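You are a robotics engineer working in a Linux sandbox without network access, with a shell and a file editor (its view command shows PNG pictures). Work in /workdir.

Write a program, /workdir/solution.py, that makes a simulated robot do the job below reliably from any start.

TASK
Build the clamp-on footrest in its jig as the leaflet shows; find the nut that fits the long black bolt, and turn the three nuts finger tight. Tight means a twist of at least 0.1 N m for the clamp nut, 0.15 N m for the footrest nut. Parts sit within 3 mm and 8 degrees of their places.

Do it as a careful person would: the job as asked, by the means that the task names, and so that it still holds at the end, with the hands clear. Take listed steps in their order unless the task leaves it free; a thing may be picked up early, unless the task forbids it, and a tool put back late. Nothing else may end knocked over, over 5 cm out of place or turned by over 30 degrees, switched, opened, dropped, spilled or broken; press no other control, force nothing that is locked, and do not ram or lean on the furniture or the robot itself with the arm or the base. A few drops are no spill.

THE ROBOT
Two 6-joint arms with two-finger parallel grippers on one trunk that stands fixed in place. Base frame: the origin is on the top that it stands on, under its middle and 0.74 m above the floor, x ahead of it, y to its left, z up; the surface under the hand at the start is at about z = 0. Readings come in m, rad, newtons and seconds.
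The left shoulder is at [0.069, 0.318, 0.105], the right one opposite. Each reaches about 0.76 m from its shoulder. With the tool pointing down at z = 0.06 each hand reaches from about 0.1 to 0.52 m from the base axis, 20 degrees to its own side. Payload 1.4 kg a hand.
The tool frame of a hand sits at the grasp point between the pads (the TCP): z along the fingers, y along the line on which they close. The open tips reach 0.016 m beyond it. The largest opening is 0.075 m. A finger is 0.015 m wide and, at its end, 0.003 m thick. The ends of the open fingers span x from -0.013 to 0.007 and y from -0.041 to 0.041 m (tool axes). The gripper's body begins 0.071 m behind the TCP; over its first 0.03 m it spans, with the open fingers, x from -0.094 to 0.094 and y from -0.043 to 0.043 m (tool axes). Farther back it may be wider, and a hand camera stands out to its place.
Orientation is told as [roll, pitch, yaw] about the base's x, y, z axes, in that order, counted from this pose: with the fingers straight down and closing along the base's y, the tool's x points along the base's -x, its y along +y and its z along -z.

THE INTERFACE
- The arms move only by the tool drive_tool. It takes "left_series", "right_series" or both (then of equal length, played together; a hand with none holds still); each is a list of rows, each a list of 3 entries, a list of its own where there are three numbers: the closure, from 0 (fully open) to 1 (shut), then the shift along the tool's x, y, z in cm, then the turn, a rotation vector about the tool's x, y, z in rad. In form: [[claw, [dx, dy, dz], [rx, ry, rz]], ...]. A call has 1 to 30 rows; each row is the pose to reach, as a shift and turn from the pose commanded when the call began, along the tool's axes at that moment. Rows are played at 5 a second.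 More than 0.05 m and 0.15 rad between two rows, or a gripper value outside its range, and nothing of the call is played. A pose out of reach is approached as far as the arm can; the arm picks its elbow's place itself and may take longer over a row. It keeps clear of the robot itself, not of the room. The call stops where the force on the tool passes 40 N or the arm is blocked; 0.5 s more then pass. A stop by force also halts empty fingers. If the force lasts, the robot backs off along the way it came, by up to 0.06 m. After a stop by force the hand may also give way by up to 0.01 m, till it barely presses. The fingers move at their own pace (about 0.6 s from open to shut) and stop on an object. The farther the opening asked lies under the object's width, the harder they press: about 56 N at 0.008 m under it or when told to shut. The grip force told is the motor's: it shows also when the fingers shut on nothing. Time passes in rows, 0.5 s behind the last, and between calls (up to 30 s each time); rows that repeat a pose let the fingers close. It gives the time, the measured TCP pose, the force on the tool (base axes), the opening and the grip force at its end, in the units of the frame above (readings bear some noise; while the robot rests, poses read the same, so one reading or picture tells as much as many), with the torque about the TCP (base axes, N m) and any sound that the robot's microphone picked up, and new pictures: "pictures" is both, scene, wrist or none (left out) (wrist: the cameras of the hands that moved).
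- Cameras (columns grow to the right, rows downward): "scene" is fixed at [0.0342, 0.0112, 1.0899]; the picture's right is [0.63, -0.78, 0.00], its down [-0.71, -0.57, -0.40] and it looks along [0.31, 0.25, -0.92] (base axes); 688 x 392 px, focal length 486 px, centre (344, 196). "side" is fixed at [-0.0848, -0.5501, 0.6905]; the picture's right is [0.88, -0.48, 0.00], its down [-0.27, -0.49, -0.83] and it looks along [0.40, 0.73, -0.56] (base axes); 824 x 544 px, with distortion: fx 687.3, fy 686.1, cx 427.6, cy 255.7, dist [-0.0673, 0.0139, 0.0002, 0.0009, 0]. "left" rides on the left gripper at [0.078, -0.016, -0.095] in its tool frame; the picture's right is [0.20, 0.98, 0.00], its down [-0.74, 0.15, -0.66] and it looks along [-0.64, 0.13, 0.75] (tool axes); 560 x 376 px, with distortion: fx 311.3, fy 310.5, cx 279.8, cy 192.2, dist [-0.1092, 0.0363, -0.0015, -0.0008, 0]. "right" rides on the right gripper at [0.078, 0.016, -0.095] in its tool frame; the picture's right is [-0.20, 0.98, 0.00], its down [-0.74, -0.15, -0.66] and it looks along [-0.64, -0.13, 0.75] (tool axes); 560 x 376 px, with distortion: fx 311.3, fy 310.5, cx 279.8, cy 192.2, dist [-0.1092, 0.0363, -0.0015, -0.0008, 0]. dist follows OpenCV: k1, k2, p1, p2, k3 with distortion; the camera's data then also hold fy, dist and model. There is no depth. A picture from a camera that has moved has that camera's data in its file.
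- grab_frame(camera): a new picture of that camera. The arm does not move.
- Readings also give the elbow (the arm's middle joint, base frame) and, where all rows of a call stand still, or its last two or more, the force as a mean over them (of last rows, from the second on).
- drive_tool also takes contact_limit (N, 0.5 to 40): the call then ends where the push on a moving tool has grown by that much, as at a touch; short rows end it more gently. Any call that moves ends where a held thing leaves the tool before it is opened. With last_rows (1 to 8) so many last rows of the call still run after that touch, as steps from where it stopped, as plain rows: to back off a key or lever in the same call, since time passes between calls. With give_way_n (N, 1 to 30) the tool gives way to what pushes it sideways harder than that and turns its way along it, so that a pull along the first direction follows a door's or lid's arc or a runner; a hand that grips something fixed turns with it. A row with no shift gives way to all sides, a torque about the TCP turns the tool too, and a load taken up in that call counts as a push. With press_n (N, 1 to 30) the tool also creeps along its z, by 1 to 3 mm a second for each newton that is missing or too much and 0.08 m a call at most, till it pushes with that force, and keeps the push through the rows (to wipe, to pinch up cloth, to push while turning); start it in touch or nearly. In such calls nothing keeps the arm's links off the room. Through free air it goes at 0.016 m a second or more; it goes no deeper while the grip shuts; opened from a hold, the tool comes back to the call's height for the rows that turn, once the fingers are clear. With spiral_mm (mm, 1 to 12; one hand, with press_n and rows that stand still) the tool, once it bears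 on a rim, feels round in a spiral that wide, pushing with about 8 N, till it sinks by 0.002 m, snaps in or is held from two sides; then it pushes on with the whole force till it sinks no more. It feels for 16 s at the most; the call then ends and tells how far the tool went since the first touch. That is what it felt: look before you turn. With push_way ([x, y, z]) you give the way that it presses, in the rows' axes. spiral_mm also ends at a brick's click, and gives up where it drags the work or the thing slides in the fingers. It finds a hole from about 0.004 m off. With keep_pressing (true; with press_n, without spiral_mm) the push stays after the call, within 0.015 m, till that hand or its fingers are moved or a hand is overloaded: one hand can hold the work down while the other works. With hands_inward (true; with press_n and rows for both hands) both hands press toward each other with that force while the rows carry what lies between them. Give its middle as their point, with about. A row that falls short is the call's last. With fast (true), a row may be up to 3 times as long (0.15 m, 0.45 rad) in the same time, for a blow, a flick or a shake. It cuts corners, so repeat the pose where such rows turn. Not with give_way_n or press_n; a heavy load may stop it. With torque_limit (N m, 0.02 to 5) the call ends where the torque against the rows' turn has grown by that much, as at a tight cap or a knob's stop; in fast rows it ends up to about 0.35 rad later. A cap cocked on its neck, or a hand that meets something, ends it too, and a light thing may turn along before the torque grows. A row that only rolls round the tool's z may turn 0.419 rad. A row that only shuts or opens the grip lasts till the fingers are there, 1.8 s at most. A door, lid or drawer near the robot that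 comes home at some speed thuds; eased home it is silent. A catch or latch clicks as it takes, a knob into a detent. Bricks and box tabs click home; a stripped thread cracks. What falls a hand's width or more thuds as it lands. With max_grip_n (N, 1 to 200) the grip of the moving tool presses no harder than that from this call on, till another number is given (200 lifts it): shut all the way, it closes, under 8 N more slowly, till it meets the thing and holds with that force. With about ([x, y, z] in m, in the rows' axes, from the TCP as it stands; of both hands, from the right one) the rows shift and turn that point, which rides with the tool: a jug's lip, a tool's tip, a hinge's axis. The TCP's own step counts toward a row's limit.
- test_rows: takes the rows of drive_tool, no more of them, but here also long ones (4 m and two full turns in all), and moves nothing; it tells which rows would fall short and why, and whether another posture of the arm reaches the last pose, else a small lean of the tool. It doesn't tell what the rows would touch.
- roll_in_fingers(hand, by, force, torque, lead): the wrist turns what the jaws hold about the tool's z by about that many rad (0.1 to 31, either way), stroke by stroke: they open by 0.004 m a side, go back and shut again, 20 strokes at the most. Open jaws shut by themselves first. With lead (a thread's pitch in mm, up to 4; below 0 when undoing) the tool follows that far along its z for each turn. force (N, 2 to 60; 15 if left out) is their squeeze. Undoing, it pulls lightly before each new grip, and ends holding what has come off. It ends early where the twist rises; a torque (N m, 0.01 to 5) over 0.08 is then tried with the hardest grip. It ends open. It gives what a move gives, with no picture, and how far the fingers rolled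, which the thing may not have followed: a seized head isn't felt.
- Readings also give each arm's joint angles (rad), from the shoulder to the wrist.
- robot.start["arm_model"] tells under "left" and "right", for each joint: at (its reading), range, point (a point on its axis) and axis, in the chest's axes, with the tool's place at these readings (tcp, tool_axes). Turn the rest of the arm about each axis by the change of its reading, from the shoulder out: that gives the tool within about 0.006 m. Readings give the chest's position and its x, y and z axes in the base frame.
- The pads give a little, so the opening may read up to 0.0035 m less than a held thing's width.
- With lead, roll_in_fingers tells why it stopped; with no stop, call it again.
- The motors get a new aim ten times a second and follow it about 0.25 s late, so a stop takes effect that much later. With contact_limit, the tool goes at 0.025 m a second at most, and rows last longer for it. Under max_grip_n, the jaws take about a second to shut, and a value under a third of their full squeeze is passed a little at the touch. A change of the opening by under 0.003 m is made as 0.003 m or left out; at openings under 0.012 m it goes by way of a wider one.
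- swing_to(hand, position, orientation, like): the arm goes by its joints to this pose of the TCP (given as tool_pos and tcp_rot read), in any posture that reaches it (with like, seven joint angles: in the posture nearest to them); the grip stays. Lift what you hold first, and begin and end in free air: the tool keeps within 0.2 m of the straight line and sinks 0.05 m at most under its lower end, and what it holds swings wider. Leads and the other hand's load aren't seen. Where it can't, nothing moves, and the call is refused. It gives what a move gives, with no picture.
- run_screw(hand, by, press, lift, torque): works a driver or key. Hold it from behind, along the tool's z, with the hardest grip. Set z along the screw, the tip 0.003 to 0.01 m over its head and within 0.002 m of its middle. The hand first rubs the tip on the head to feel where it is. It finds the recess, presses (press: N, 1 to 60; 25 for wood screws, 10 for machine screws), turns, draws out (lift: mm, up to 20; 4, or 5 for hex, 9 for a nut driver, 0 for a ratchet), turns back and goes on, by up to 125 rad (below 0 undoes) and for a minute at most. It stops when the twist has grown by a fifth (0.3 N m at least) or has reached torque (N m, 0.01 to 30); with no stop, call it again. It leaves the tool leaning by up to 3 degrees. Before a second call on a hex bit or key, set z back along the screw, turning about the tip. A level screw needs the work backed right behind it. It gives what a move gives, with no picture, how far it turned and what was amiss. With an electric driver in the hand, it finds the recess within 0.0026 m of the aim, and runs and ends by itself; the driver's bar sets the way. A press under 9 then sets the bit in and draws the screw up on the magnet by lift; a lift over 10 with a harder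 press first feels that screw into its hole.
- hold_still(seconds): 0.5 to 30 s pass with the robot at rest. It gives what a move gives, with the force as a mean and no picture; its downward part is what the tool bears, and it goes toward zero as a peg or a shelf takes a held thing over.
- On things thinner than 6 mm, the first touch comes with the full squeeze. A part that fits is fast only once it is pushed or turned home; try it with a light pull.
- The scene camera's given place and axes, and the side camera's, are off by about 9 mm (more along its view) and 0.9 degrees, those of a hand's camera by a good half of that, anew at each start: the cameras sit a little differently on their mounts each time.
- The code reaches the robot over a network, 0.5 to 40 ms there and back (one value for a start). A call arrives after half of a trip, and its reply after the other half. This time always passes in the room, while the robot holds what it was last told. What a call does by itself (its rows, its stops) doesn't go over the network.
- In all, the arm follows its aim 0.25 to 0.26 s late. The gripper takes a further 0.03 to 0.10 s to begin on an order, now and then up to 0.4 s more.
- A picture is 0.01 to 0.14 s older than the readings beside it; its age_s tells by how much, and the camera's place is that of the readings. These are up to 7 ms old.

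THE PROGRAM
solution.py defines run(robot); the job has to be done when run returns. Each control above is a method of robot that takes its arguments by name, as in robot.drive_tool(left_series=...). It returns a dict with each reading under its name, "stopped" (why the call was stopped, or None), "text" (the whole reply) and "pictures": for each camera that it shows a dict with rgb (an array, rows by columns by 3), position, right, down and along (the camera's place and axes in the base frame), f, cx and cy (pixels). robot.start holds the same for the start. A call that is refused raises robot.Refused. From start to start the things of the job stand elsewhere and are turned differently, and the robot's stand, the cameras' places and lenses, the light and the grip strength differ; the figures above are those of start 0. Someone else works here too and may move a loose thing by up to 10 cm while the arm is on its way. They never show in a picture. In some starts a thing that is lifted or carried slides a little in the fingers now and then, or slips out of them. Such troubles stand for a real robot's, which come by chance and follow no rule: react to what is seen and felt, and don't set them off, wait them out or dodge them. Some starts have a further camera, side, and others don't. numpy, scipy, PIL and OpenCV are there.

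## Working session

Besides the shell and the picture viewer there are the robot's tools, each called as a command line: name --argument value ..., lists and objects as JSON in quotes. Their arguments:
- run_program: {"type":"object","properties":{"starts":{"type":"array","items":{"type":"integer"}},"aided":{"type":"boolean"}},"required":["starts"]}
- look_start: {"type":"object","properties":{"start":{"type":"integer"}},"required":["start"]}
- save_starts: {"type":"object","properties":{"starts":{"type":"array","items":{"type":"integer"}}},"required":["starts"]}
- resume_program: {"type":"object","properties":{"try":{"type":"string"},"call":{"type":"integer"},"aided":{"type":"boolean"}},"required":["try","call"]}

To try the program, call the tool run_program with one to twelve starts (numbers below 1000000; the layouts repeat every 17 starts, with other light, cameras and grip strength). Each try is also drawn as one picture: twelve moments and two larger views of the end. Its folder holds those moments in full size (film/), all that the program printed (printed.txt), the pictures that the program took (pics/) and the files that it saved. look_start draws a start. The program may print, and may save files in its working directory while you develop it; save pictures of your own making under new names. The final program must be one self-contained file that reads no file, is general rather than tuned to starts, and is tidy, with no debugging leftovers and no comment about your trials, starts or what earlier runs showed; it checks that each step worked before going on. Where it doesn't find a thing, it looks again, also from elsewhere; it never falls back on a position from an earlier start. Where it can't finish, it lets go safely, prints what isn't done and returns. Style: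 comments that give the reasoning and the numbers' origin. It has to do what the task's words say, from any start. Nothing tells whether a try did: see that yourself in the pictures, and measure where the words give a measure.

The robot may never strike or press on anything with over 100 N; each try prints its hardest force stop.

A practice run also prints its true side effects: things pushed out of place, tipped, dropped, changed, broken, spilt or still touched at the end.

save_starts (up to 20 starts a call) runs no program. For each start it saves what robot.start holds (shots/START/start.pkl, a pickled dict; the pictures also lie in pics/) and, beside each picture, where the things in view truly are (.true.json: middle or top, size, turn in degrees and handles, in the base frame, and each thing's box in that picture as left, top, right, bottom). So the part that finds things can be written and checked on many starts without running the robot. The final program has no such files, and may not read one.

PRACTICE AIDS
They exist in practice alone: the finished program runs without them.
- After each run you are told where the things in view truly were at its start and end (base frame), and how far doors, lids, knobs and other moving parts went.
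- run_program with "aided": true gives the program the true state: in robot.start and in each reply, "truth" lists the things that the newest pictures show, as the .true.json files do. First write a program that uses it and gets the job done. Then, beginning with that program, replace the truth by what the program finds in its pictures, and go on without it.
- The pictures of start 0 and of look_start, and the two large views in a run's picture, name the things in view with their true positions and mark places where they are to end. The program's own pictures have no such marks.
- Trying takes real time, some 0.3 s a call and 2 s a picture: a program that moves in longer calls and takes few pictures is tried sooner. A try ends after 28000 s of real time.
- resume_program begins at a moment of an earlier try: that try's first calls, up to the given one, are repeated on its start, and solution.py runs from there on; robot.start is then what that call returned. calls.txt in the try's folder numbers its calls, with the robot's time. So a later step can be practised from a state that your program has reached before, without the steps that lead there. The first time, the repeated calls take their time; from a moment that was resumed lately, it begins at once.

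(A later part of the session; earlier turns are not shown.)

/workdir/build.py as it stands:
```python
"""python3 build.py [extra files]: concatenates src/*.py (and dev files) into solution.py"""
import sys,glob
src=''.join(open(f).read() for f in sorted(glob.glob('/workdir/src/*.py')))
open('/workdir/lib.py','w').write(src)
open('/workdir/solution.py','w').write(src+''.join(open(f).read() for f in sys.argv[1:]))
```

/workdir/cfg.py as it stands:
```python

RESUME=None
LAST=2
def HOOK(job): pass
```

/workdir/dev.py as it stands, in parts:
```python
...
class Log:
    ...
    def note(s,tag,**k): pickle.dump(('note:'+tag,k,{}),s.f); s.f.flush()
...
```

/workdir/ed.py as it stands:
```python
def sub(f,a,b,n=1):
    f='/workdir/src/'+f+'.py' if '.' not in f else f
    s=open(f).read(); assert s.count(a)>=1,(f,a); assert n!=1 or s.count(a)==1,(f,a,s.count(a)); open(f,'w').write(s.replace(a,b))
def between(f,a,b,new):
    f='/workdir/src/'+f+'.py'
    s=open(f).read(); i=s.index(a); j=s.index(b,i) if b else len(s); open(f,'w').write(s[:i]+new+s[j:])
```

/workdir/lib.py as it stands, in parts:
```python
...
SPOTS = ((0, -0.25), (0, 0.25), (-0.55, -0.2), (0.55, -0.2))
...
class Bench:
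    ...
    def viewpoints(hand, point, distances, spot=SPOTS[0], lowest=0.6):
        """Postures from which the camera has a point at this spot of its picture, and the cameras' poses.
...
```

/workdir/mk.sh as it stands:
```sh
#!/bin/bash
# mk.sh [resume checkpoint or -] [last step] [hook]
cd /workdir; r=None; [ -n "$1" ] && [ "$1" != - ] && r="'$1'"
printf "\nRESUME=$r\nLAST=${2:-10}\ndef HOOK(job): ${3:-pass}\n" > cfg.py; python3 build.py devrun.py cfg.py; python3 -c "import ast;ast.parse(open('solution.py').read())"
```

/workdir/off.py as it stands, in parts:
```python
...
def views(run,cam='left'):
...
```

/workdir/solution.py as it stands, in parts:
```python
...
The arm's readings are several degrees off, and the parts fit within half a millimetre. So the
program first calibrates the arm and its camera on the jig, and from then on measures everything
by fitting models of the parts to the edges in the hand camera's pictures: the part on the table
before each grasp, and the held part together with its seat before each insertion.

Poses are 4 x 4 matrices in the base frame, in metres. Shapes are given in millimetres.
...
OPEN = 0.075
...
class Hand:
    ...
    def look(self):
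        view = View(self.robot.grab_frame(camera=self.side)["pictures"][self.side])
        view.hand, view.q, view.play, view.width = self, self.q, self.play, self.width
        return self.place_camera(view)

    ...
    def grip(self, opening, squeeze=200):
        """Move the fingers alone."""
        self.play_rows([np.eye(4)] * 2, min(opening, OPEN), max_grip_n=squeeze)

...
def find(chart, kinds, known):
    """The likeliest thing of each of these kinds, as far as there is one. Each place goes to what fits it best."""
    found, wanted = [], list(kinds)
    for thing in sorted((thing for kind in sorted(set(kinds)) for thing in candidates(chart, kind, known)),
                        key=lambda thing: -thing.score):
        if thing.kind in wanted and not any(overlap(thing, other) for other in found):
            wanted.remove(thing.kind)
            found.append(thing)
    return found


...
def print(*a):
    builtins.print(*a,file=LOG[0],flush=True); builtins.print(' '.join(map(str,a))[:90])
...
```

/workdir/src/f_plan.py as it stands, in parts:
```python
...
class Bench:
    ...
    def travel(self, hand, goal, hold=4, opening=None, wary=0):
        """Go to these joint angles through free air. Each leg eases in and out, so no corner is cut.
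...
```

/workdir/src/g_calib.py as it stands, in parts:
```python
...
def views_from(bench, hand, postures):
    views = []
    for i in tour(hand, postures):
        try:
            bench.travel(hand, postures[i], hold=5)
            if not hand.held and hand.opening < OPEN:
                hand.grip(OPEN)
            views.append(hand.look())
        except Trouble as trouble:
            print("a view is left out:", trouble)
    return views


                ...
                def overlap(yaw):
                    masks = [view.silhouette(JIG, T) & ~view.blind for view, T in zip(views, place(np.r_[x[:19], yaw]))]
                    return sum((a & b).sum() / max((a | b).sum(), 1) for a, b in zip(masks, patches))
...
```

```bash
cd /workdir; cat > e.py <<'EOF'
from ed import *
sub('g_calib','''        try:
            bench.travel(hand, postures[i], hold=5)
            if not hand.held and hand.opening < OPEN:
                hand.grip(OPEN)
            views.append(hand.look())
        except Trouble as trouble:
            print("a view is left out:", trouble)
''','''        with contextlib.suppress(Trouble):      # the callers make do with fewer views
            bench.travel(hand, postures[i], hold=5)
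            if not hand.held and hand.opening < OPEN:
                hand.grip(OPEN)
            views.append(hand.look())
''')
sub('h_find','''    """The likeliest thing of each of these kinds, as far as there is one. Each place goes to what fits it best."""
''','''    """The likeliest thing of each of these kinds, as far as there is one. Each place goes to what fits it best.

    Real things score about 0.6 or more; what scores less is mostly a shadow, or a part of something else.
    """
''')
sub('h_find','''        if thing.kind in wanted and not any(overlap(thing, other) for other in found):''',
'''        if thing.kind in wanted and thing.score > 0.5 and not any(overlap(thing, other) for other in found):''')
sub('a_geom','''program first calibrates the arm and its camera on the jig, and from then on measures everything
by fitting models of the parts to the edges in the hand camera's pictures: the part on the table
before each grasp, and the held part together with its seat before each insertion.
''','''program first calibrates both arms and their cameras on the jig, and from then on measures
everything by fitting models of the parts to the edges in the hand cameras' pictures: the part on
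the table before each grasp, and the held part together with its seat before each insertion.
The left hand builds. The right one watches from the side, and hands over what is out of reach.
''')
EOF
python3 e.py; grep -n "def survey" -A3 src/g_calib.py | head; python3 final.py; awk 'length>130{print FILENAME": "FNR}' solution.py; sed -n '1,400p' src/f_plan.py
```

```text
129:def survey(bench, hand, centre, radius, seen):
130-    """Look over the table round a centre, till it all has been seen well from two sides, as far as it can be."""
131-    cells = grid(np.arange(-0.03, 0.56, 0.025), np.arange(-0.7, 0.76, 0.025), [0.005])
132-    cells = cells[norm(cells[:, :2] - centre[:2], axis=1) < radius]
unused in travel {'short'}
long 1157 132
2624 lines
solution.py: 1157


# ---------------------------------------------------------------------------------- keeping clear

WAIST = Shape([cylinder(42, 0, 150, n=12)])
# Where a hand's camera may have a thing (right and down, in focal lengths): best over the fingers. The camera
# looks outward, so that what is close to the arm's base shows only between them or beside them.
SPOTS = ((0, -0.25), (0, 0.25), (-0.55, -0.2), (0.55, -0.2))
# The ways up from the table: straight, and slanting to eight sides (so far aside for each unit of height).
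SLANTS = np.vstack([np.zeros(3), ring(1.5, 0, n=8)])


def way_up(heights, slant=SLANTS[0], knee=8 * MM):
    """The shifts that lead straight up to the knee, and slanting from there; for one slant or a stack."""
    heights = np.asarray(heights)[:, None]
    return pose(heights * (0, 0, 1) + np.maximum(heights - knee, 0) * slant[..., None, :])


class Bench:
    """What stands on the table, and the ways round it."""

    def __init__(self, hands):
        self.hands = hands
        self.things = []
        # The camera's pole, as wide as its foot since the robot keeps that far off, and the arms' mounting plates.
        self.fixed = [Thing("pole", pose(), Shape([cylinder(55, 0, 900, n=12)], step=20))]
        self.fixed += [Thing("plate", pose((*hand.arm.base, 0)), Shape([box(-37, 37, -100, 100, 0, 6)]))
                       for hand in hands]
        # Till the leaflets have been seen, a row of them is assumed as near as they can stand.
        self.leaflets = [Thing("leaflet", pose((0.39, y, 0))) for y in (-0.63, -0.21, 0.21, 0.63)]
        # The long bolt may stand so near the left arm's base that the upper arm knocks it over when it leans
        # out by 0.6 rad. So it leans less till that place has been seen.
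        self.lean = 0.4
        self.wary = 0           # how much farther than usual the arms are to keep from the robot itself

    def clearance(self, hand, q, opening=None, held=None, skip=(), floor=0.0):
        """How far the arm, gripper and held thing keep from everything else, up to 2 cm.

        q is a stack of joint angles, and floor a height, or one for each.
        """
        q = np.atleast_2d(q)
        out = np.full(len(q), -1.0)
        ok = hand.arm.room(q) > -0.01
        if not ok.any():
            return out
        gripper, radii, arm, thick = hand.balls(q[ok], hand.width if opening is None else opening)
        tool = hand.tool_at(q[ok])
        gap = np.minimum(0.5 * (hand.own_gap(q[ok]) + 0.007 - self.wary), 0.02)      # counted short, as it is known less well
        if held:
            load = apply(tool @ held.T, held.shape.points[::max(1, len(held.shape.points) // 150)])
            gripper, radii = np.concatenate([gripper, load], 1), np.r_[radii, np.zeros(load.shape[1])]
            gap = np.minimum(gap, np.where(load[..., 2] < 0.16, norm(load[..., :2] - hand.arm.base, axis=2), 1).min(1) - 0.045)
        gap = np.minimum(gap, (gripper[..., 2] - radii).min(1) - np.broadcast_to(floor, len(q))[ok])
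        gap = np.minimum(gap, arm[:, 3:, 2].min(1) - thick - min(np.max(floor), 0.11))
        points = np.concatenate([gripper, arm], 1)
        radii = np.r_[radii, np.full(arm.shape[1], thick)]
        gap = np.minimum(gap, self.apart(hand, q[ok]) - 0.02 - self.wary)
        if hand is self.hands[0]:
            gap[q[ok, 1] > max(self.lean, hand.q[1] + 0.01)] = 0
        # Only postures whose gripper or arm comes near a thing are looked at closely.
        hull = np.concatenate([apply(tool, np.array([[0, 0, -0.04]])), arm], 1)
        for thing in self.fixed + self.leaflets + self.things:
            back = inv(thing.T)
            rough = thing.shape.distance(apply(back, hull.reshape(-1, 3)), 0.16).reshape(len(hull), -1)
            near = (rough[:, 0] < 0.16) | (rough.min(1) < thick + 0.02)
            if near.any() and thing not in skip:
                local = apply(back, points[near].reshape(-1, 3))
                big = np.tile(radii > 0.0051, near.sum())
                distance = np.empty(len(local))
                distance[big] = thing.shape.distance(local[big], 0.02 + thick)
                distance[~big] = thing.shape.distance(local[~big], 0.025)
                gap[near] = np.minimum(gap[near], (distance.reshape(near.sum(), -1) - radii).min(1))
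        out[ok] = gap
        return out

    def apart(self, hand, q, other_q=None):
        """How far a stack of postures keeps from the other arm."""
        ours, radii = hand.bulk(q)
        theirs, their_radii = hand.other.bulk(np.atleast_2d(hand.other.q if other_q is None else other_q))
        return np.min([(norm(ours[:, :, None] - balls, axis=-1) - radii[:, None] - their_radii).min((1, 2))
                       for balls in theirs], 0)

    def robot_in(self, view):
        """The pixels of a hand's picture that show the arms, their plates or the pole."""
        camera = inv(view.T)
        mask = np.any([view.silhouette(thing.shape, camera @ thing.T) for thing in self.fixed], 0).astype(np.uint8)
        for hand in self.hands:
            _, _, arm, thick = hand.balls((view.q if view.hand is hand else hand.q)[None], OPEN)
            for ball in apply(camera, np.vstack([hand.column, arm[0, :12]])):
                if ball[2] > 0.05 and abs(ball[:2]).max() < 1.4 * ball[2]:
                    cv2.circle(mask, np.round(view.pixels(ball)).astype(int), int(view.focal[0] * thick / ball[2]), 1, -1)
        return mask > 0

    def lowest(self, hand, q):
        gripper, radii, _, _ = hand.balls(q, hand.width)
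        low = (gripper[..., 2] - radii).min(1)
        if hand.held:
            low = np.minimum(low, apply(hand.tool_at(q) @ hand.held.T, hand.held.shape.corners)[..., 2].min(1))
        return low

    def route(self, hand, goal, margin=0.012):
        """Joint angles to pass on a way to the goal that is free by the margin, or failing that by a third of it.

        Low things that have no model, and parts that someone has moved, are cleared by a floor
        that rises from both ends of the way.
        """
        ends = np.array([hand.q, goal])
        places, lows = hand.tool_at(ends)[:, :3, 3], self.lowest(hand, ends)
        needs = np.minimum(self.clearance(hand, ends, held=hand.held) - 0.001, margin)

        def free(a, b):
            q = np.linspace(a, b, int(self.length(hand, a, b) / 0.015) + 3)
            away = hand.tool_at(q)[:, None, :3, 3] - places
            floor = np.minimum((lows - 0.015 + 0.7 * norm(away[..., :2], axis=2)).min(1), hand.floor - 0.012)
            need = np.minimum((needs + 8 * margin * norm(away, axis=2)).min(1), margin)
            return all((self.clearance(hand, q[k::3], held=hand.held, floor=np.maximum(floor[k::3], 0))
                        >= need[k::3]).all() for k in range(3))

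        if min(needs) < -0.5:
            raise Trouble("a pose is out of reach")
        if free(*ends):
            return [goal]
        # Trees of ways grow from both ends till they meet: first straight up, then at random into the open.
        random = np.random.default_rng(0)
        trees = [[[q]] for q in ends]
        for attempt in range(500):
            i = attempt % 2
            way = trees[i][0 if attempt < 16 else random.integers(len(trees[i]))]
            if attempt < 16 or random.uniform() < 0.3:
                via = self.higher(hand, way[-1], 0.02 * (attempt // 2 % 8 + 1))
            else:
                open_air = random.uniform((-0.4, -0.4, 1.0, 0.9, 1.4, 0), (0.4, 0.4, 1.8, 1.5, 1.75, 0))
                open_air[[0, 5]] += way[-1][::5] + random.choice(3, 2) / 2 * (ends[1 - i] - way[-1])[::5]
                via = way[-1] + random.uniform(0.3, 1) * (open_air - way[-1])
            if hand.arm.room(via) > 0.03 and free(way[-1], via):
                trees[i].append(way + [via])
                for other in sorted(trees[1 - i], key=lambda other: norm(other[-1] - via))[:3]:
                    if free(via, other[-1]):
                        path = (way + [via] + other[::-1])[::1 - 2 * i]
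                        for k in range(len(path) - 2, 0, -1):
                            if free(path[k - 1], path[k + 1]):
                                del path[k]
                        return np.array(path[1:])
        if margin > 0.005:
            return self.route(hand, goal, margin / 3)
        raise Trouble("no free way")

    @staticmethod
    def higher(hand, q, height):
        """The posture so much higher; pitched outward and drawn in where the wrist is at its limit."""
        T, pitches = hand.tool_at(q), np.arange(0, 1.3, 0.1)
        out = np.r_[T[:2, 3] - hand.arm.base, 0]
        poses = pose(turn=np.outer(pitches, np.cross(out, (0, 0, 1)) / norm(out))) @ T
        poses[:, :3, 3] = T[:3, 3] + (0, 0, height) - np.outer(0.1 * pitches * (norm(out) > 0.42), out)
        postures = hand.solve(poses)
        return postures[(hand.arm.room(postures) > 0.03).argmax()]

    @staticmethod
    def length(hand, a, b):
        """About how far the gripper's farthest part goes between two postures."""
        T = hand.tool_at(np.linspace(a, b, 5))
        steps = inv(T[:-1]) @ T[1:]
        return (norm(steps[:, :3, 3], axis=1) + 0.12 * norm(turn_of(steps), axis=1)).sum()

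    def travel(self, hand, goal, hold=4, opening=None, wary=0):
        """Go to these joint angles through free air. Each leg eases in and out, so no corner is cut.

        If the robot finds the way too near to itself, a wider one is taken from there.
        """
        path, at, self.wary = [], hand.q, wary
        try:
            route = self.route(hand, goal)
        finally:
            self.wary = 0
        for via in route:
            if norm(via - at) > 1e-6:
                n = int(max(self.length(hand, at, via) / (0.022 if hand.held else 0.03), abs(via - at).max() / 0.1)) + 2
                t = np.arange(1, n + 1) / n
                path += list(at + np.outer(t - 0.6 * np.sin(2 * PI * t) / (2 * PI), via - at))
                at = via
        try:
            hand.follow(path or [goal], hold=hold, opening=opening)
        except FellShort as short:
            note("  short", short)
            if wary > 0.03:
                raise
            self.travel(hand, goal, hold, opening, wary + 0.02)

    def back_off(self, hand, height):
        """Go up by this height: straight, or slanting away where the robot's own body is in the way."""
        knee = max(8 * MM - self.lowest(hand, hand.q[None])[0], 0)
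        paths = hand.solve(way_up(np.linspace(0, height, int(height / 0.003) + 2)[1:], SLANTS, knee) @ hand.tool)
        if not hand.own_gap(paths[0]).min() < 0.015:
            return hand.rise(height)
        gaps = self.clearance(hand, paths.reshape(-1, 6), held=hand.held).reshape(len(paths), -1)
        hand.follow(paths[(gaps[:, 3:].min(1, initial=1) + gaps.mean(1)).argmax()], free=False)

    @staticmethod
    def viewpoints(hand, point, distances, spot=SPOTS[0], lowest=0.6):
        """Postures from which the camera has a point at this spot of its picture, and the cameras' poses.

        The camera looks down by the lowest angle or more.
        """
        heading, dip, spin, distance = grid(np.arange(-PI, PI, 0.3), np.arange(lowest, 1.5, 0.17),
                                            np.arange(-PI, PI, 0.35), distances).T
        ray = np.array((*spot, 1)) / norm((*spot, 1))
        cameras = (pose(point) @ about("z", heading) @ about("y", PI / 2 + dip) @ about("z", spin) @ up(-distance)
                   @ pose(turn=np.cross(ray, (0, 0, 1)) / np.sinc(np.arccos(ray[2]) / PI)))
        tools = cameras @ inv(hand.mount())
        q = hand.solve(tools)
        keep = np.flatnonzero((hand.arm.room(q) > 0.06) & (abs(q[:, 4] - PI / 2) < 1) & (tools[:, 2, 3] > hand.floor + TIP))
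        keep = keep[hand.own_gap(q[keep]) > 0.025]
        return q[keep], cameras[keep]

    def first_clear(self, hand, q, margin=0.012):
        """The index of the first of these postures that is clear of everything, or None."""
        for first in range(0, len(q), 20):
            clear = self.clearance(hand, q[first:first + 20], held=hand.held, floor=hand.floor - margin) >= margin
            if clear.any():
                return first + int(clear.argmax())
        return None

    def postures_to_see(self, hand, point, count):
        """A few near postures from which a point shows from well different sides."""
        options = [self.viewpoints(hand, point, (0.16, 0.19, 0.22, 0.26, 0.31, 0.37), spot) for spot in SPOTS]
        q, cameras = map(np.concatenate, zip(*options))
        rays = cameras[:, :3, 3] - point
        distance = norm(rays, axis=1)
        rays /= distance[:, None]
        cost = 10 * distance + 1.5 * (np.arange(len(q)) >= len(options[0][0])) + 0.5 * (q[:, 4] - PI / 2) ** 2
        posts = [Thing("waist", pose((*other.arm.base, 0)), WAIST) for other in self.hands]
        for thing in self.fixed + self.leaflets + self.things + posts:
            back = inv(thing.T)
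            if thing.shape.distance(apply(back, point[None]), 1)[0] > 0.012:
                cost += 3 * thing.shape.hides(apply(back, point[None])[0], apply(back, cameras[:, :3, 3]), 0.01)
        chosen, at = [], hand.q
        while len(chosen) < count:
            order = np.argsort(cost + 0.3 * norm(q - at, axis=1))[:400]
            first = self.first_clear(hand, q[order])
            if first is None:
                break
            at = q[order[first]]
            chosen.append(at)
            cost += 3 * np.exp(-(norm(rays - rays[order[first]], axis=1) / 0.5) ** 2)
        return np.array(chosen)

    def posture_to_watch(self, watcher, hand, way, first=None):
        """A posture from which to see the jig and what the other hand holds, as that goes through these postures.

        It is to tell how far the part is from the holding hand's own camera or, given a first such
        posture, from there. So the best view is the one in which the part's edges would move the most
        if it slid along that camera's rays.
        """
        held, tools, jig = hand.held, hand.tool_at(way), next(thing for thing in self.things if thing.kind == "jig")
        part, theirs = tools[0] @ held.T, (tools[0] @ hand.mount())[:3, 3]
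        points = apply(tools @ held.T, held.shape.points[::len(held.shape.points) // 40 + 1])
        middle, marks = points[0].mean(0), apply(jig.T, JIG.points[::10])
        if first is not None:
            theirs = np.r_[(watcher.tool_at(first) @ watcher.mount())[:2, 3], middle[2]]
        options = [self.viewpoints(watcher, (middle + jig.centre) / 2, np.arange(0.2, 0.5, 0.04), spot, 0.25) for spot in SPOTS[:2]]
        q, cameras = map(np.concatenate, zip(*options))

        def shown(points):
            local = apply(inv(cameras), points.reshape(-1, 3))
            return (watcher.sample.shows(watcher.sample.pixels(local)) & (local[..., 2] > 0.1)).mean(1)

        eyes = cameras[:, :3, 3]
        merit = shown(points) ** 2 * shown(marks) / norm(eyes - middle, axis=1)
        order = np.argsort(-merit * norm(np.cross(unit(eyes - middle), theirs - middle), axis=1))[:1500]
        order = order[self.apart(watcher, q[order], way) > 0.045]
        order = order[:900:len(order) // 500 + 1]
        for i in order:
            k = held.shape.seen(apply(inv(part), eyes[None, i])[0])[::3]
            at = apply(part, held.shape.points[k])
            moves = (unit(np.cross(at - eyes[i], held.shape.tangents[k] @ part[:3, :3].T)) * unit(at - theirs)).sum(1)
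            for shape, T in hand.screens(tools[0]) + [(thing.shape, thing.T) for thing in self.fixed + self.things]:
                moves *= ~shape.hides(apply(inv(T), eyes[None, i])[0], apply(inv(T), at), 0)
            merit[i] *= norm(moves)
        order = order[np.argsort(-merit[order])]
        best = self.first_clear(watcher, q[order])
        if best is None:
            raise Trouble(f"the {watcher.side} hand cannot get a view of the jig")
        return q[order[best]]
```

```bash
cd /workdir; cat > e.py <<'EOF'
from ed import *
sub('f_plan','''        except FellShort as short:
            note("  short", short)
''','''        except FellShort:
            note("  short", hand.reply["stopped"])
''')
sub('f_plan','''        options = [self.viewpoints(watcher, (middle + jig.centre) / 2, np.arange(0.2, 0.5, 0.04), spot, 0.25) for spot in SPOTS[:2]]
''','''        options = [self.viewpoints(watcher, (middle + jig.centre) / 2, np.arange(0.2, 0.5, 0.04), spot, 0.25)
                   for spot in SPOTS[:2]]
''')
EOF
python3 e.py; python3 build.py; python3 final.py; sed -n 1,320p src/e_hand.py
```

```text
2625 lines


# ---------------------------------------------------------------------------------- the hand

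OPEN = 0.075
RAIL_ROW = 338          # below this row of a hand's picture the gripper's rail may show
# Where the hand cameras are meant to sit in the tool frame (the mean of what the robot tells).
MOUNTS = {"left": pose((0.078, -0.0162, -0.095), (-0.5998, -0.4876, 1.303)),
          "right": pose((0.078, 0.0161, -0.095), (-0.5149, -0.6322, 1.6898))}
# What the calibration finds, with its spread beforehand: the offset of each joint's reading, a shift
# and a tilt of the whole arm, and the camera's shift and turn on its mount.
OFFSET, SHIFT, TILT, MOUNT = slice(0, 6), slice(6, 9), slice(9, 11), slice(11, 17)
CALIBRATION_DOUBT = np.r_[0.012, 0.006, 0.005, [0.08] * 3, [0.001] * 3, [0.005] * 2, [0.0035] * 3, [0.005] * 3]
# The fingertips are only millimetres from where they are read although they are turned by degrees, so
# shift and tilt are counted at the TCP in this posture, in the middle of the arm's range.
MIDDLE = np.array([0, 0.44, 1.3, 1.41, PI / 2, 0])


def bend(q, play):
    """What the readings miss of each joint's angle: its sag under the levers beyond it, and its play.

    The factors belong to this make of arm; they were fitted to some hundred pictures of known things.
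    """
    upper, fore, pitch = np.moveaxis(np.cumsum(q[..., 1:4], -1), -1, 0)
    hand, none = np.sin(pitch) * np.sin(q[..., 4]), 0 * pitch
    sag = [none, 6.5 * np.sin(upper) + 4.1 * np.sin(fore) + 1.6 * hand, 4.1 * np.sin(fore) + 1.6 * hand, 8.8 * hand,
           -5.2 * np.cos(pitch) * np.cos(q[..., 4]), none]
    return (np.stack(sag, -1) - play * np.array([2.8, 0.1, 0.4, 0.7, 1.1, 0.7])) / 1000


def hand_balls():
    """Balls (x, y, z, radius) in the tool frame that cover the +y finger, and the gripper's body.

    The farther from the fingertips, the more a small turn of the tool tells, and the larger they are.
    """
    finger = []
    for solid in FINGER.solids:
        for t in np.linspace(0, 1, 4):
            layer = solid[:4] + t * (solid[4:] - solid[:4])
            (x0, _, z), (x1, thick, _) = layer.min(0), layer.max(0)
            xs, radius = np.linspace(x0, x1, int((x1 - x0) / (9 * MM)) + 2), 0.05 * (TIP - z)
            finger.append(grid(xs, (radius, thick), [z], [radius]).round(6))
    rail = np.vstack([grid(np.linspace(-94, 8, 10), np.linspace(-43, 43, 8), [-71], [5]),
                      grid(np.linspace(-84, -2, 4), (-33, 0, 33), [-88], [16])])
    motor = grid([-44], [0], [-110, -135], [34])
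    camera = np.array([[82, 0, -100, 26], [50, 0, -120, 20], [20, 0, -125, 20]])
    return np.unique(np.vstack(finger), axis=0), np.vstack([rail, motor, camera]) * MM


FINGER_BALLS, BODY_BALLS = hand_balls()
BODY = Shape([box(-94, 8, -43, 43, -104, -71), cylinder(34, -170, -104, x=-44, n=8), box(10, 105, -35, 35, -140, -85)], step=20)
# A few large balls round the open gripper, for keeping the two arms apart.
BULK = np.array([(x, s * y, z, r) for s in (-1, 1) for x, y, z, r in (
    (-4, 26, -4, 28), (-22, 32, -42, 40), (-66, 24, -78, 42), (-8, 24, -82, 36), (-44, 0, -122, 42), (66, 8, -110, 46))]) * MM
# The robot refuses to bring its gripper, taken as wide open, near its own base and upper arm. These
# balls (one side, and the camera) and the sizes in own_gap match what test_rows refuses within 5 mm.
GUARDED = np.array([(7, 42, 11, 0), (-5, 38, -23, 14), (-3, 53, -62, 12), (-54, 47, -58, 17), (82, 18, -114, 16)]) * MM


class Hand:
    """One arm with its gripper and camera.

    Joint angles are always the readings' ones; poses are true ones, after calibration.
    """

    def __init__(self, robot, side):
        self.robot, self.side, self.arm = robot, side, Arm(robot.start, side)
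        self.other = None           # the other Hand
        self.calibration = np.zeros(17)
        self.calibrated = False
        self.table = None           # the table's tones in its camera
        self.sample = None          # one of its views, with the fingers open
        self.floor = 0.125          # it travels above this height, which clears the long bolt while that is loose
        self.error = np.eye(4)      # at the jig: what a pose has to be multiplied by, for the tool to get there
        self.held = None            # the Thing in the fingers, with its pose in the tool frame
        self.held_width = 0
        self.opening = OPEN         # as commanded
        self.play = np.zeros(6)     # at which end of its play each joint is
        self.q = np.array(robot.start[side + "_joint angles"])[JOINTS]
        self.aim, self.aim_known = self.q, False        # the commanded joint angles
        # A joint trails its command by sag + friction * (way it last moved). Both are tracked, from
        # 0.005 to 0.015 rad of friction at first, and are added to every command.
        self.way = np.zeros(6)
        self.lag = np.c_[np.zeros(6), [0.005, 0.015, 0.015, 0.013, 0.008, 0.007]]
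        self.lag_doubt = np.tile(np.diag([0.01, 0.005]) ** 2, (6, 1, 1))
        self.read(robot.start)

    def call(self, control, **arguments):
        """Use a control. Its reply is read for both arms, since the idle one creeps by millimetres."""
        try:
            reply = getattr(self.robot, control)(**arguments)
        except self.robot.Refused as refusal:
            raise Stopped(f"the {self.side} arm refuses: {refusal}") from None
        self.read(reply)
        self.other.read(reply)
        return reply

    def read(self, reply):
        """Take the joint angles from a reply, refined by the tool's position, which is told more finely."""
        q = np.array(reply[self.side + "_joint angles"])[JOINTS]
        J = self.arm.jacobian(q)[:3]
        miss = np.array(reply[self.side + "_tool_pos"]) - self.arm.forward(q)[:3, 3]
        q += J.T @ np.linalg.solve(J @ J.T + 0.03 * np.eye(3), miss)
        self.play = np.clip(self.play + (q - self.q) / 0.005, -1, 1)
        self.q, self.width, self.reply = q, reply[self.side + "_width"], reply

    def tool_at(self, q, play=0, calibration=None):
        c = self.calibration if calibration is None else calibration
        return self.stand(c) @ self.arm.forward(q + c[OFFSET] + bend(q, play))

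    def stand(self, c):
        """The shift and tilt of the whole arm. The readings lean back by 0.013 rad against its sag."""
        read, true = self.arm.forward([MIDDLE, MIDDLE + c[OFFSET] + bend(MIDDLE, 0)])[:, :3, 3]
        return pose(read + c[SHIFT], np.r_[c[TILT] - (0, 0.013), 0]) @ pose(-true)

    def mount(self, calibration=None):
        c = (self.calibration if calibration is None else calibration)[MOUNT]
        return pose(c[:3]) @ moved(MOUNTS[self.side], np.r_[0, 0, 0, c[3:]])

    @property
    def tool(self):
        return self.tool_at(self.q, self.play)

    @property
    def column(self):
        """Points up the waist."""
        return apply(self.stand(self.calibration), np.c_[np.tile(self.arm.base, (3, 1)), (0.02, 0.06, 0.1)])

    def solve(self, T):
        q = self.arm.inverse(inv(self.stand(self.calibration)) @ T) - self.calibration[OFFSET]
        return q - bend(q, self.play)

    def balls(self, q, opening):
        """Balls that cover the gripper, and balls that cover the arm, at a stack of joint angles."""
        finger = FINGER_BALLS + (0, opening / 2, 0, 0)
        gripper = np.vstack([finger, finger * (1, -1, 1, 1), BODY_BALLS])
        gripper[-3:, 1] = MOUNTS[self.side][1, 3] * np.array([1, 0.7, 0.3])
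        links = self.stand(self.calibration) @ self.arm.links(q + self.calibration[OFFSET] + bend(q, 0))
        points = self.arm.points
        arm = [apply(links[:, i], np.linspace(points[i], points[i + 1], n)) for i, n in ((1, 8), (2, 8), (3, 3))]
        return apply(links[:, 5] @ self.arm.tool, gripper[:, :3]), gripper[:, 3], np.concatenate(arm, 1), 0.042

    def bulk(self, q):
        """The middles and radii of a few balls that cover the whole arm and its load, at a stack of joint angles."""
        _, _, arm, thick = self.balls(q, OPEN)
        balls = BULK
        if self.held:
            load = apply(self.held.T, self.held.shape.corners[::len(self.held.shape.corners) // 8 + 1])
            balls = np.vstack([BULK, np.c_[load, np.full(len(load), 0.015)]])
        middles = np.concatenate([apply(self.tool_at(q), balls[:, :3]), arm], 1)
        # The robot keeps the other gripper farther from the forearm than from the upper arm and the wrist.
        return middles, np.r_[balls[:, 3], thick + np.repeat((0.012, 0.025, 0.012), (8, 8, 3))]

    def screens(self, tool):
        """The gripper's shapes and their poses."""
        return [(FINGER, tool @ np.diag([1, s, 1, 1]) @ pose((0, self.width / 2, 0))) for s in (-1, 1)] + [(BODY, tool)]

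    def own_gap(self, q):
        """How far a stack of postures is from those that the robot refuses as meeting its body."""
        balls = np.vstack([GUARDED[:-1], GUARDED[:-1] * (1, -1, 1, 1),
                           GUARDED[-1:] * (1, np.sign(MOUNTS[self.side][1, 3]), 1, 1)])
        links, base = self.arm.links(q), np.r_[self.arm.base, 0]
        at = apply(links[..., 5, :, :] @ self.arm.tool, balls[:, :3])
        shoulder, elbow = self.arm.points[1:3]
        off = apply(inv(links[..., 1, :, :]), at) - shoulder
        along = np.clip(off[..., 2:], 0, (elbow - shoulder)[2])
        gaps = [norm(off - along * (0, 0, 1), axis=-1) - 0.04, norm(off, axis=-1) - 0.0465,
                norm(np.maximum(abs(at - base) - (0.018, 0.084, 0.051), 0), axis=-1) - 0.0205]
        return (np.min(gaps, 0) - balls[:, 3]).min(-1)

    def allowed(self, path):
        """Whether the robot would go down and up this way, given from the bottom, with the command leading it."""
        if self.own_gap(path).min() > 0.018:
            return True
        if not self.aim_known:
            self.find_aim()
        wide = np.r_[path[-1, 0], MIDDLE[1:5], path[-1, 5]]
        lead = self.lag[:, 1] * np.sign(path[0] - path[1])
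        path = np.vstack([np.linspace(self.aim, wide, 8)[1:], np.linspace(wide, path[-1], 8)[1:],
                          path[::-1] + self.lag[:, 0] + lead, path + self.lag[:, 0] - lead])
        steps = inv(self.arm.forward(self.aim)) @ self.arm.forward(self.arm.within(path, 0.01))
        try:
            return "short" not in self.robot.test_rows(**self.rows(steps, self.opening))["text"]
        except self.robot.Refused:
            return False

    def look(self):
        view = View(self.robot.grab_frame(camera=self.side)["pictures"][self.side])
        view.hand, view.q, view.play, view.width = self, self.q, self.play, self.width
        return self.place_camera(view)

    def place_camera(self, view):
        """Give a view of this hand its camera's pose, and blind it to the gripper."""
        view.T = self.tool_at(view.q, view.play) @ self.mount()
        blind = np.zeros_like(view.blind)
        blind[RAIL_ROW:] = True
        for s in (-1, 1):
            blind |= view.silhouette(FINGER, inv(self.mount()) @ np.diag([1, s, 1, 1]) @ pose((0, view.width / 2, 0)))
        # Till the camera's place on its mount is known, the fingers may be 6 mm from where they are thought.
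        view.blind = ndimage.binary_dilation(blind, iterations=3 if self.calibrated else 16)
        return view

    def look_close(self):
        """A view in which the fingers hide only what lies behind them."""
        view = self.look()
        view.blind = np.arange(len(view.blind))[:, None] + 0 * view.blind > RAIL_ROW
        view.screens = self.screens(inv(self.mount()))[:2]
        view.load = self.held and self.held.shape
        return view

    def find_aim(self):
        """Make the command known, which it is not at the start or after a stop: swing to where the tool is.

        Close to its own body the robot refuses that; then the command is guessed, till the next move.
        """
        q = self.arm.within(self.q, 0.02)
        T = self.arm.forward(q)
        try:
            self.call("swing_to", hand=self.side, position=T[:3, 3].tolist(), like=np.insert(q, 2, 0).tolist(),
                      orientation=Rotation.from_matrix((T @ DOWN)[:3, :3]).as_euler("xyz").tolist())
            self.aim, self.way, self.aim_known = q, np.zeros(6), True
        except Stopped:
            self.aim = self.q + self.lag[:, 0] + self.lag[:, 1] * self.way

    def rows(self, steps, opening):
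        return {self.side + "_series": [[float(1 - opening / OPEN), (100 * T[:3, 3]).tolist(), turn_of(T).tolist()]
                                        for T in steps]}

    def play_rows(self, steps, opening, **options):
        """One call; raises Stopped if the robot ends it early or falls short."""
        reply = self.call("drive_tool", **self.rows(steps, opening), **options)
        self.opening = opening
        short = [why for key, why in reply.items() if "out of reach" in key]
        if short or reply["stopped"]:
            self.aim_known = False
            raise (FellShort if short else Stopped)(f"the {self.side} arm stopped: {(short or [reply['stopped']])[0]}")

    def grip(self, opening, squeeze=200):
        """Move the fingers alone."""
        self.play_rows([np.eye(4)] * 2, min(opening, OPEN), max_grip_n=squeeze)

    def follow(self, path, opening=None, hold=2, free=True, **options):
        """Move through joint angles, one a row, and rest for some rows. free: nothing is touched."""
        if not self.aim_known:
            self.find_aim()
        path = np.atleast_2d(path)
        if self.arm.room(path).min() < -0.2:
            raise Trouble(f"a move is out of the {self.side} arm's reach")
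        before, aims = self.q, [self.aim]
        for last, q in zip(np.vstack([before, path]), path):
            self.way = np.clip(self.way + (q - last) / 0.0015, -1, 1)
            aim = self.arm.within(q + self.lag[:, 0] + self.lag[:, 1] * self.way, 0.005)
            step = inv(self.arm.forward(aims[-1])) @ self.arm.forward(aim)
            n = int(max(norm(step[:3, 3]) / 0.047, norm(turn_of(step)) / 0.14)) + 1   # a row's limits
            aims += list(np.linspace(aims[-1], aim, n + 1)[1:])
        aims = np.array(aims[1:] + aims[-1:] * hold)
        for first in range(0, len(aims), 30):
            chunk = aims[first:first + 30]
            self.play_rows(inv(self.arm.forward(self.aim)) @ self.arm.forward(chunk),
                           self.opening if opening is None else min(opening, OPEN), **options)
            self.aim = chunk[-1]
        if free:
            # In free air, friction shows as 6 N upward at the most.
            if self.reply[self.side + "_force"][2] > 10:
                raise Trouble(f"the {self.side} hand has come down on something")
            if self.aim_known:
                self.learn_lag(norm(self.q - before))

    def learn_lag(self, distance):
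        """One Kalman step for each joint that is pushing against its friction."""
        self.lag_doubt += np.diag([0.0012 ** 2 + 0.008 ** 2 * distance, 0.0007 ** 2])
        for j in np.flatnonzero(abs(self.way) == 1):
            h, P = np.array([1, self.way[j]]), self.lag_doubt[j]
            gain = P @ h / (h @ P @ h + 0.002 ** 2)
            self.lag[j] += gain * (self.aim[j] - self.q[j] - h @ self.lag[j])
            self.lag_doubt[j] = P - np.outer(gain, h @ P)
        self.lag = np.clip(self.lag, (-0.05, 0), (0.05, 0.04))

    def line(self, T, step=4 * MM, start=None):
        """Joint angles along the straight line to T."""
        start = self.tool if start is None else start
        off = inv(start) @ T
        x = np.r_[off[:3, 3], turn_of(off)]
        n = int(max(norm(x[:3]) / step, norm(x[3:]) / (10 * step))) + 1
        return self.solve(moved(start, np.outer(np.arange(1, n + 1) / n, x)))

    def glide(self, T, step=4 * MM, **options):
        """Go straight to T, by so much a row."""
        path = self.line(T, step)
        if self.arm.room(path).min() < -0.01:
            raise Trouble("a straight move is out of reach")
        self.follow(path, **options)

    def rise(self, height):
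        """Go straight up by this height, or as far as the joints allow."""
        path = self.line(up(height) @ self.tool)
        path = path[np.cumprod(self.arm.room(path) > min(0.01, self.arm.room(self.q) - 0.01)).astype(bool)]
        if len(path):
            self.follow(path, free=False)

    def settle(self, T, within=0.5 * MM, point=(0, 0, 0), tries=5, free=True):
        """Bring the tool to T, till a point that rides on it is there within so much.

        Where it may touch something, the joints' friction cannot be learnt; then what is missing is added to the aim.
        """
        extra = np.zeros(3)
        for attempt in range(tries):
            miss = (T - self.tool)[:3] @ (*point, 1)
            if norm(miss * (1, 1, 0.7)) < within:
                return
            if attempt and not free:
                extra += np.clip(miss, -3 * MM, 3 * MM) * (0.6, 0.6, 1)
            self.glide(pose(extra) @ T, free=free)
```

run_program --starts '[103,106]'

```text
start 103: the program ran to its end; ended at 2393 s after 1070 calls; force stops 0; side effects: none; picture: runs/028_start103/film.png
truly, at the start (base frame, m): clamp u-bolt middle [0.233, 0.585, 0.033], turned -90.0 degrees; long black footrest bolt middle [0.11, 0.542, 0.053], turned -129.0 degrees; crash bar tube middle [0.45, 0.552, 0.014], turned -168.0 degrees; clamp saddle middle [0.327, 0.663, 0.007], turned -71.0 degrees; footrest bracket middle [0.233, 0.436, 0.013], turned -88.0 degrees; footrest rubber middle [0.407, 0.654, 0.036], turned 130.0 degrees; footrest washer middle [0.456, 0.351, 0.002], turned -81.0 degrees; clamp nut middle [0.355, 0.2, 0.006], turned 100.0 degrees; clamp nut middle [0.186, 0.241, 0.006], turned 103.0 degrees; footrest nut middle [0.151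, 0.398, 0.007], turned -30.0 degrees; leaflet middle [0.607, -0.155, 0.133], turned -90.0 degrees; friction plate middle [0.408, -0.535, 0.012], turned -90.0 degrees; large bezel middle [0.343, 0.015, 0.007], turned -90.0 degrees; speedometer middle [0.25, 0.01, 0.013], turned -90.0 degrees; oversize nut middle [0.313, 0.305, 0.008], turned -50.0 degrees; small bezel middle [0.338, 0.097, 0.007], turned -90.0 degrees
truly, at the end (base frame, m): clamp u-bolt middle [0.348, 0.46, 0.043], turned -90.0 degrees; long black footrest bolt middle [0.348, 0.388, 0.099], turned -155.0 degrees; crash bar tube middle [0.348, 0.459, 0.034], turned -90.0 degrees; clamp saddle middle [0.349, 0.459, 0.049], turned -90.0 degrees; footrest bracket middle [0.348, 0.433, 0.059], turned -91.0 degrees; footrest rubber middle [0.348, 0.388, 0.098], turned 142.0 degrees; footrest washer middle [0.348, 0.388, 0.135], turned 172.0 degrees; clamp nut middle [0.348, 0.441, 0.067], turned 73.0 degrees; clamp nut middle [0.348, 0.479, 0.067], turned 116.0 degrees; footrest nut middle [0.348, 0.388, 0.144], turned -23.0 degrees; friction plate middle [0.275, -0.535, 0.012], turned -90.0 degrees; friction plate middle [0.408, -0.535, 0.012], turned -90.0 degrees; lifter plate middle [0.138, -0.646, 0.013], turned -90.0 degrees; oversize nut middle [0.313, 0.305, 0.008], turned -50.0 degrees; undersize nut middle [0.313, 0.245, 0.007], turned -70.0 degrees; friction plate middle [0.141, -0.757, 0.012], turned -90.0 degrees
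The footrest is built, and its three nuts are tight.

start 106: the program ran to its end; ended at 2475 s after 1144 calls; force stops 0; side effects: none; picture: runs/028_start106/film.png
truly, at the start (base frame, m): clamp u-bolt middle [0.233, 0.285, 0.033], turned -90.0 degrees; long black footrest bolt middle [0.363, 0.369, 0.053], turned -113.0 degrees; crash bar tube middle [0.13, 0.135, 0.014], turned 4.0 degrees; clamp saddle middle [0.433, 0.28, 0.007], turned 56.0 degrees; footrest bracket middle [0.231, 0.159, 0.012], turned -84.0 degrees; footrest rubber middle [0.471, 0.101, 0.036], turned 73.0 degrees; footrest washer middle [0.466, 0.011, 0.002], turned -81.0 degrees; clamp nut middle [0.329, -0.124, 0.006], turned -173.0 degrees; clamp nut middle [0.149, -0.02, 0.006], turned 33.0 degrees; footrest nut middle [0.257, -0.051, 0.007], turned -105.0 degrees; large bezel middle [0.343, -0.285, 0.007], turned -90.0 degrees; small bezel middle [0.338, -0.203, 0.007], turned -90.0 degrees; speedometer middle [0.25, -0.29, 0.013], turned -90.0 degrees; fuel gauge middle [0.25, -0.211, 0.013], turned -90.0 degrees; warning bulb middle [0.223, -0.366, 0.016], turned -90.0 degrees; warning bulb middle [0.223, -0.408, 0.016], turned -90.0 degrees
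truly, at the end (base frame, m): clamp u-bolt middle [0.348, 0.16, 0.043], turned -90.0 degrees; long black footrest bolt middle [0.348, 0.088, 0.099], turned -95.0 degrees; crash bar tube middle [0.348, 0.159, 0.034], turned 90.0 degrees; clamp saddle middle [0.348, 0.159, 0.049], turned -90.0 degrees; footrest bracket middle [0.348, 0.133, 0.059], turned -90.0 degrees; footrest rubber middle [0.348, 0.088, 0.098], turned 133.0 degrees; footrest washer middle [0.348, 0.088, 0.135], turned -50.0 degrees; clamp nut middle [0.348, 0.179, 0.067], turned -80.0 degrees; clamp nut middle [0.347, 0.141, 0.067], turned 166.0 degrees; footrest nut middle [0.348, 0.088, 0.144], turned -8.0 degrees; warning bulb middle [0.223, -0.408, 0.016], turned -90.0 degrees; warning bulb middle [0.223, -0.366, 0.016], turned -90.0 degrees; speedometer middle [0.25, -0.29, 0.013], turned -90.0 degrees; large bezel middle [0.343, -0.285, 0.007], turned -90.0 degrees; fuel gauge middle [0.25, -0.211, 0.013], turned -90.0 degrees; small bezel middle [0.338, -0.203, 0.007], turned -90.0 degrees
The footrest is built, and its three nuts are tight.
```

```bash
cd /workdir; ls runs | tail -5; mkdir -p old/final_028; cp solution.py old/final_028/; cp -r src old/src_028; tail -3 runs/028_start103/printed.txt; ls runs/028_start103
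```

```text
027_start66
027_start83
027_start94
028_start103
028_start106
The footrest is built, and its three nuts are tight.
calls.txt
film
film.png
pics
printed.txt
solution.py
```

View /workdir/runs/028_start103/film.png

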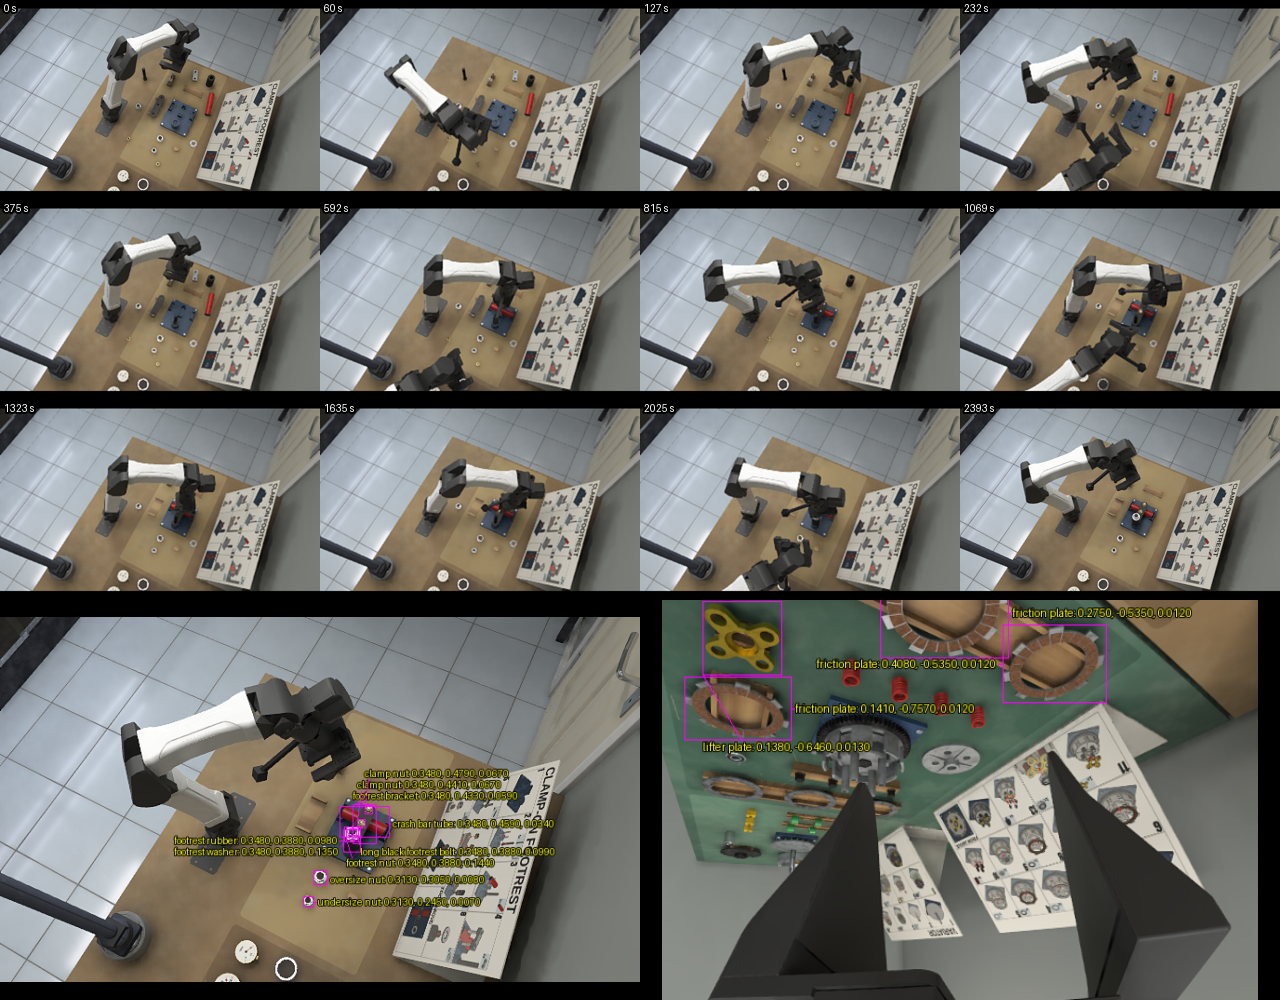

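```bash
cd /workdir; ./mk.sh; cat devrun.py | head -80
```

```text
import sys,time,pickle,os,traceback,builtins; sys.path.insert(0,'/workdir')
import dev
LOG=[]
def note(*a,**k):
    builtins.print(*a,**k,file=LOG[0],flush=True)
    if a and str(a[0]).startswith(('TROUBLE','bring')): builtins.print(str(a[0]),*a[1:])
def print(*a):
    builtins.print(*a,file=LOG[0],flush=True); builtins.print(' '.join(map(str,a))[:90])
def mm(v): return str(np.round(np.asarray(v)*1000,1).tolist()).replace(' ','')
def run(robot):
    LOG[:]=[open('notes.txt','w')]
    robot=dev.Log(robot); np.set_printoptions(suppress=True,linewidth=200)
    try:
        if robot.start['time']>1:
            ck=dev.which(robot.start,RESUME); print('resumed',ck); job=dev.restore(ck,robot,globals()); first=int(ck.split('/s')[1]); dev.upgrade(job,first)
        else:
            job=Job(robot); job.set_up(); first=0; note('checkpoint 0 call',dev.save(job,robot,'s0'))
        HOOK(job)
        for i in range(first,LAST):
            job.do(job.steps[i]); note('checkpoint',i+1,'call',dev.save(job,robot,'s%d'%(i+1)))
        print('DONE')
    except Trouble as t: print('FAILED',[s.kind for s in job.steps if not s.done][0],t)
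    except Exception: builtins.print(traceback.format_exc()[-330:]); return
    job.withdraw()
```

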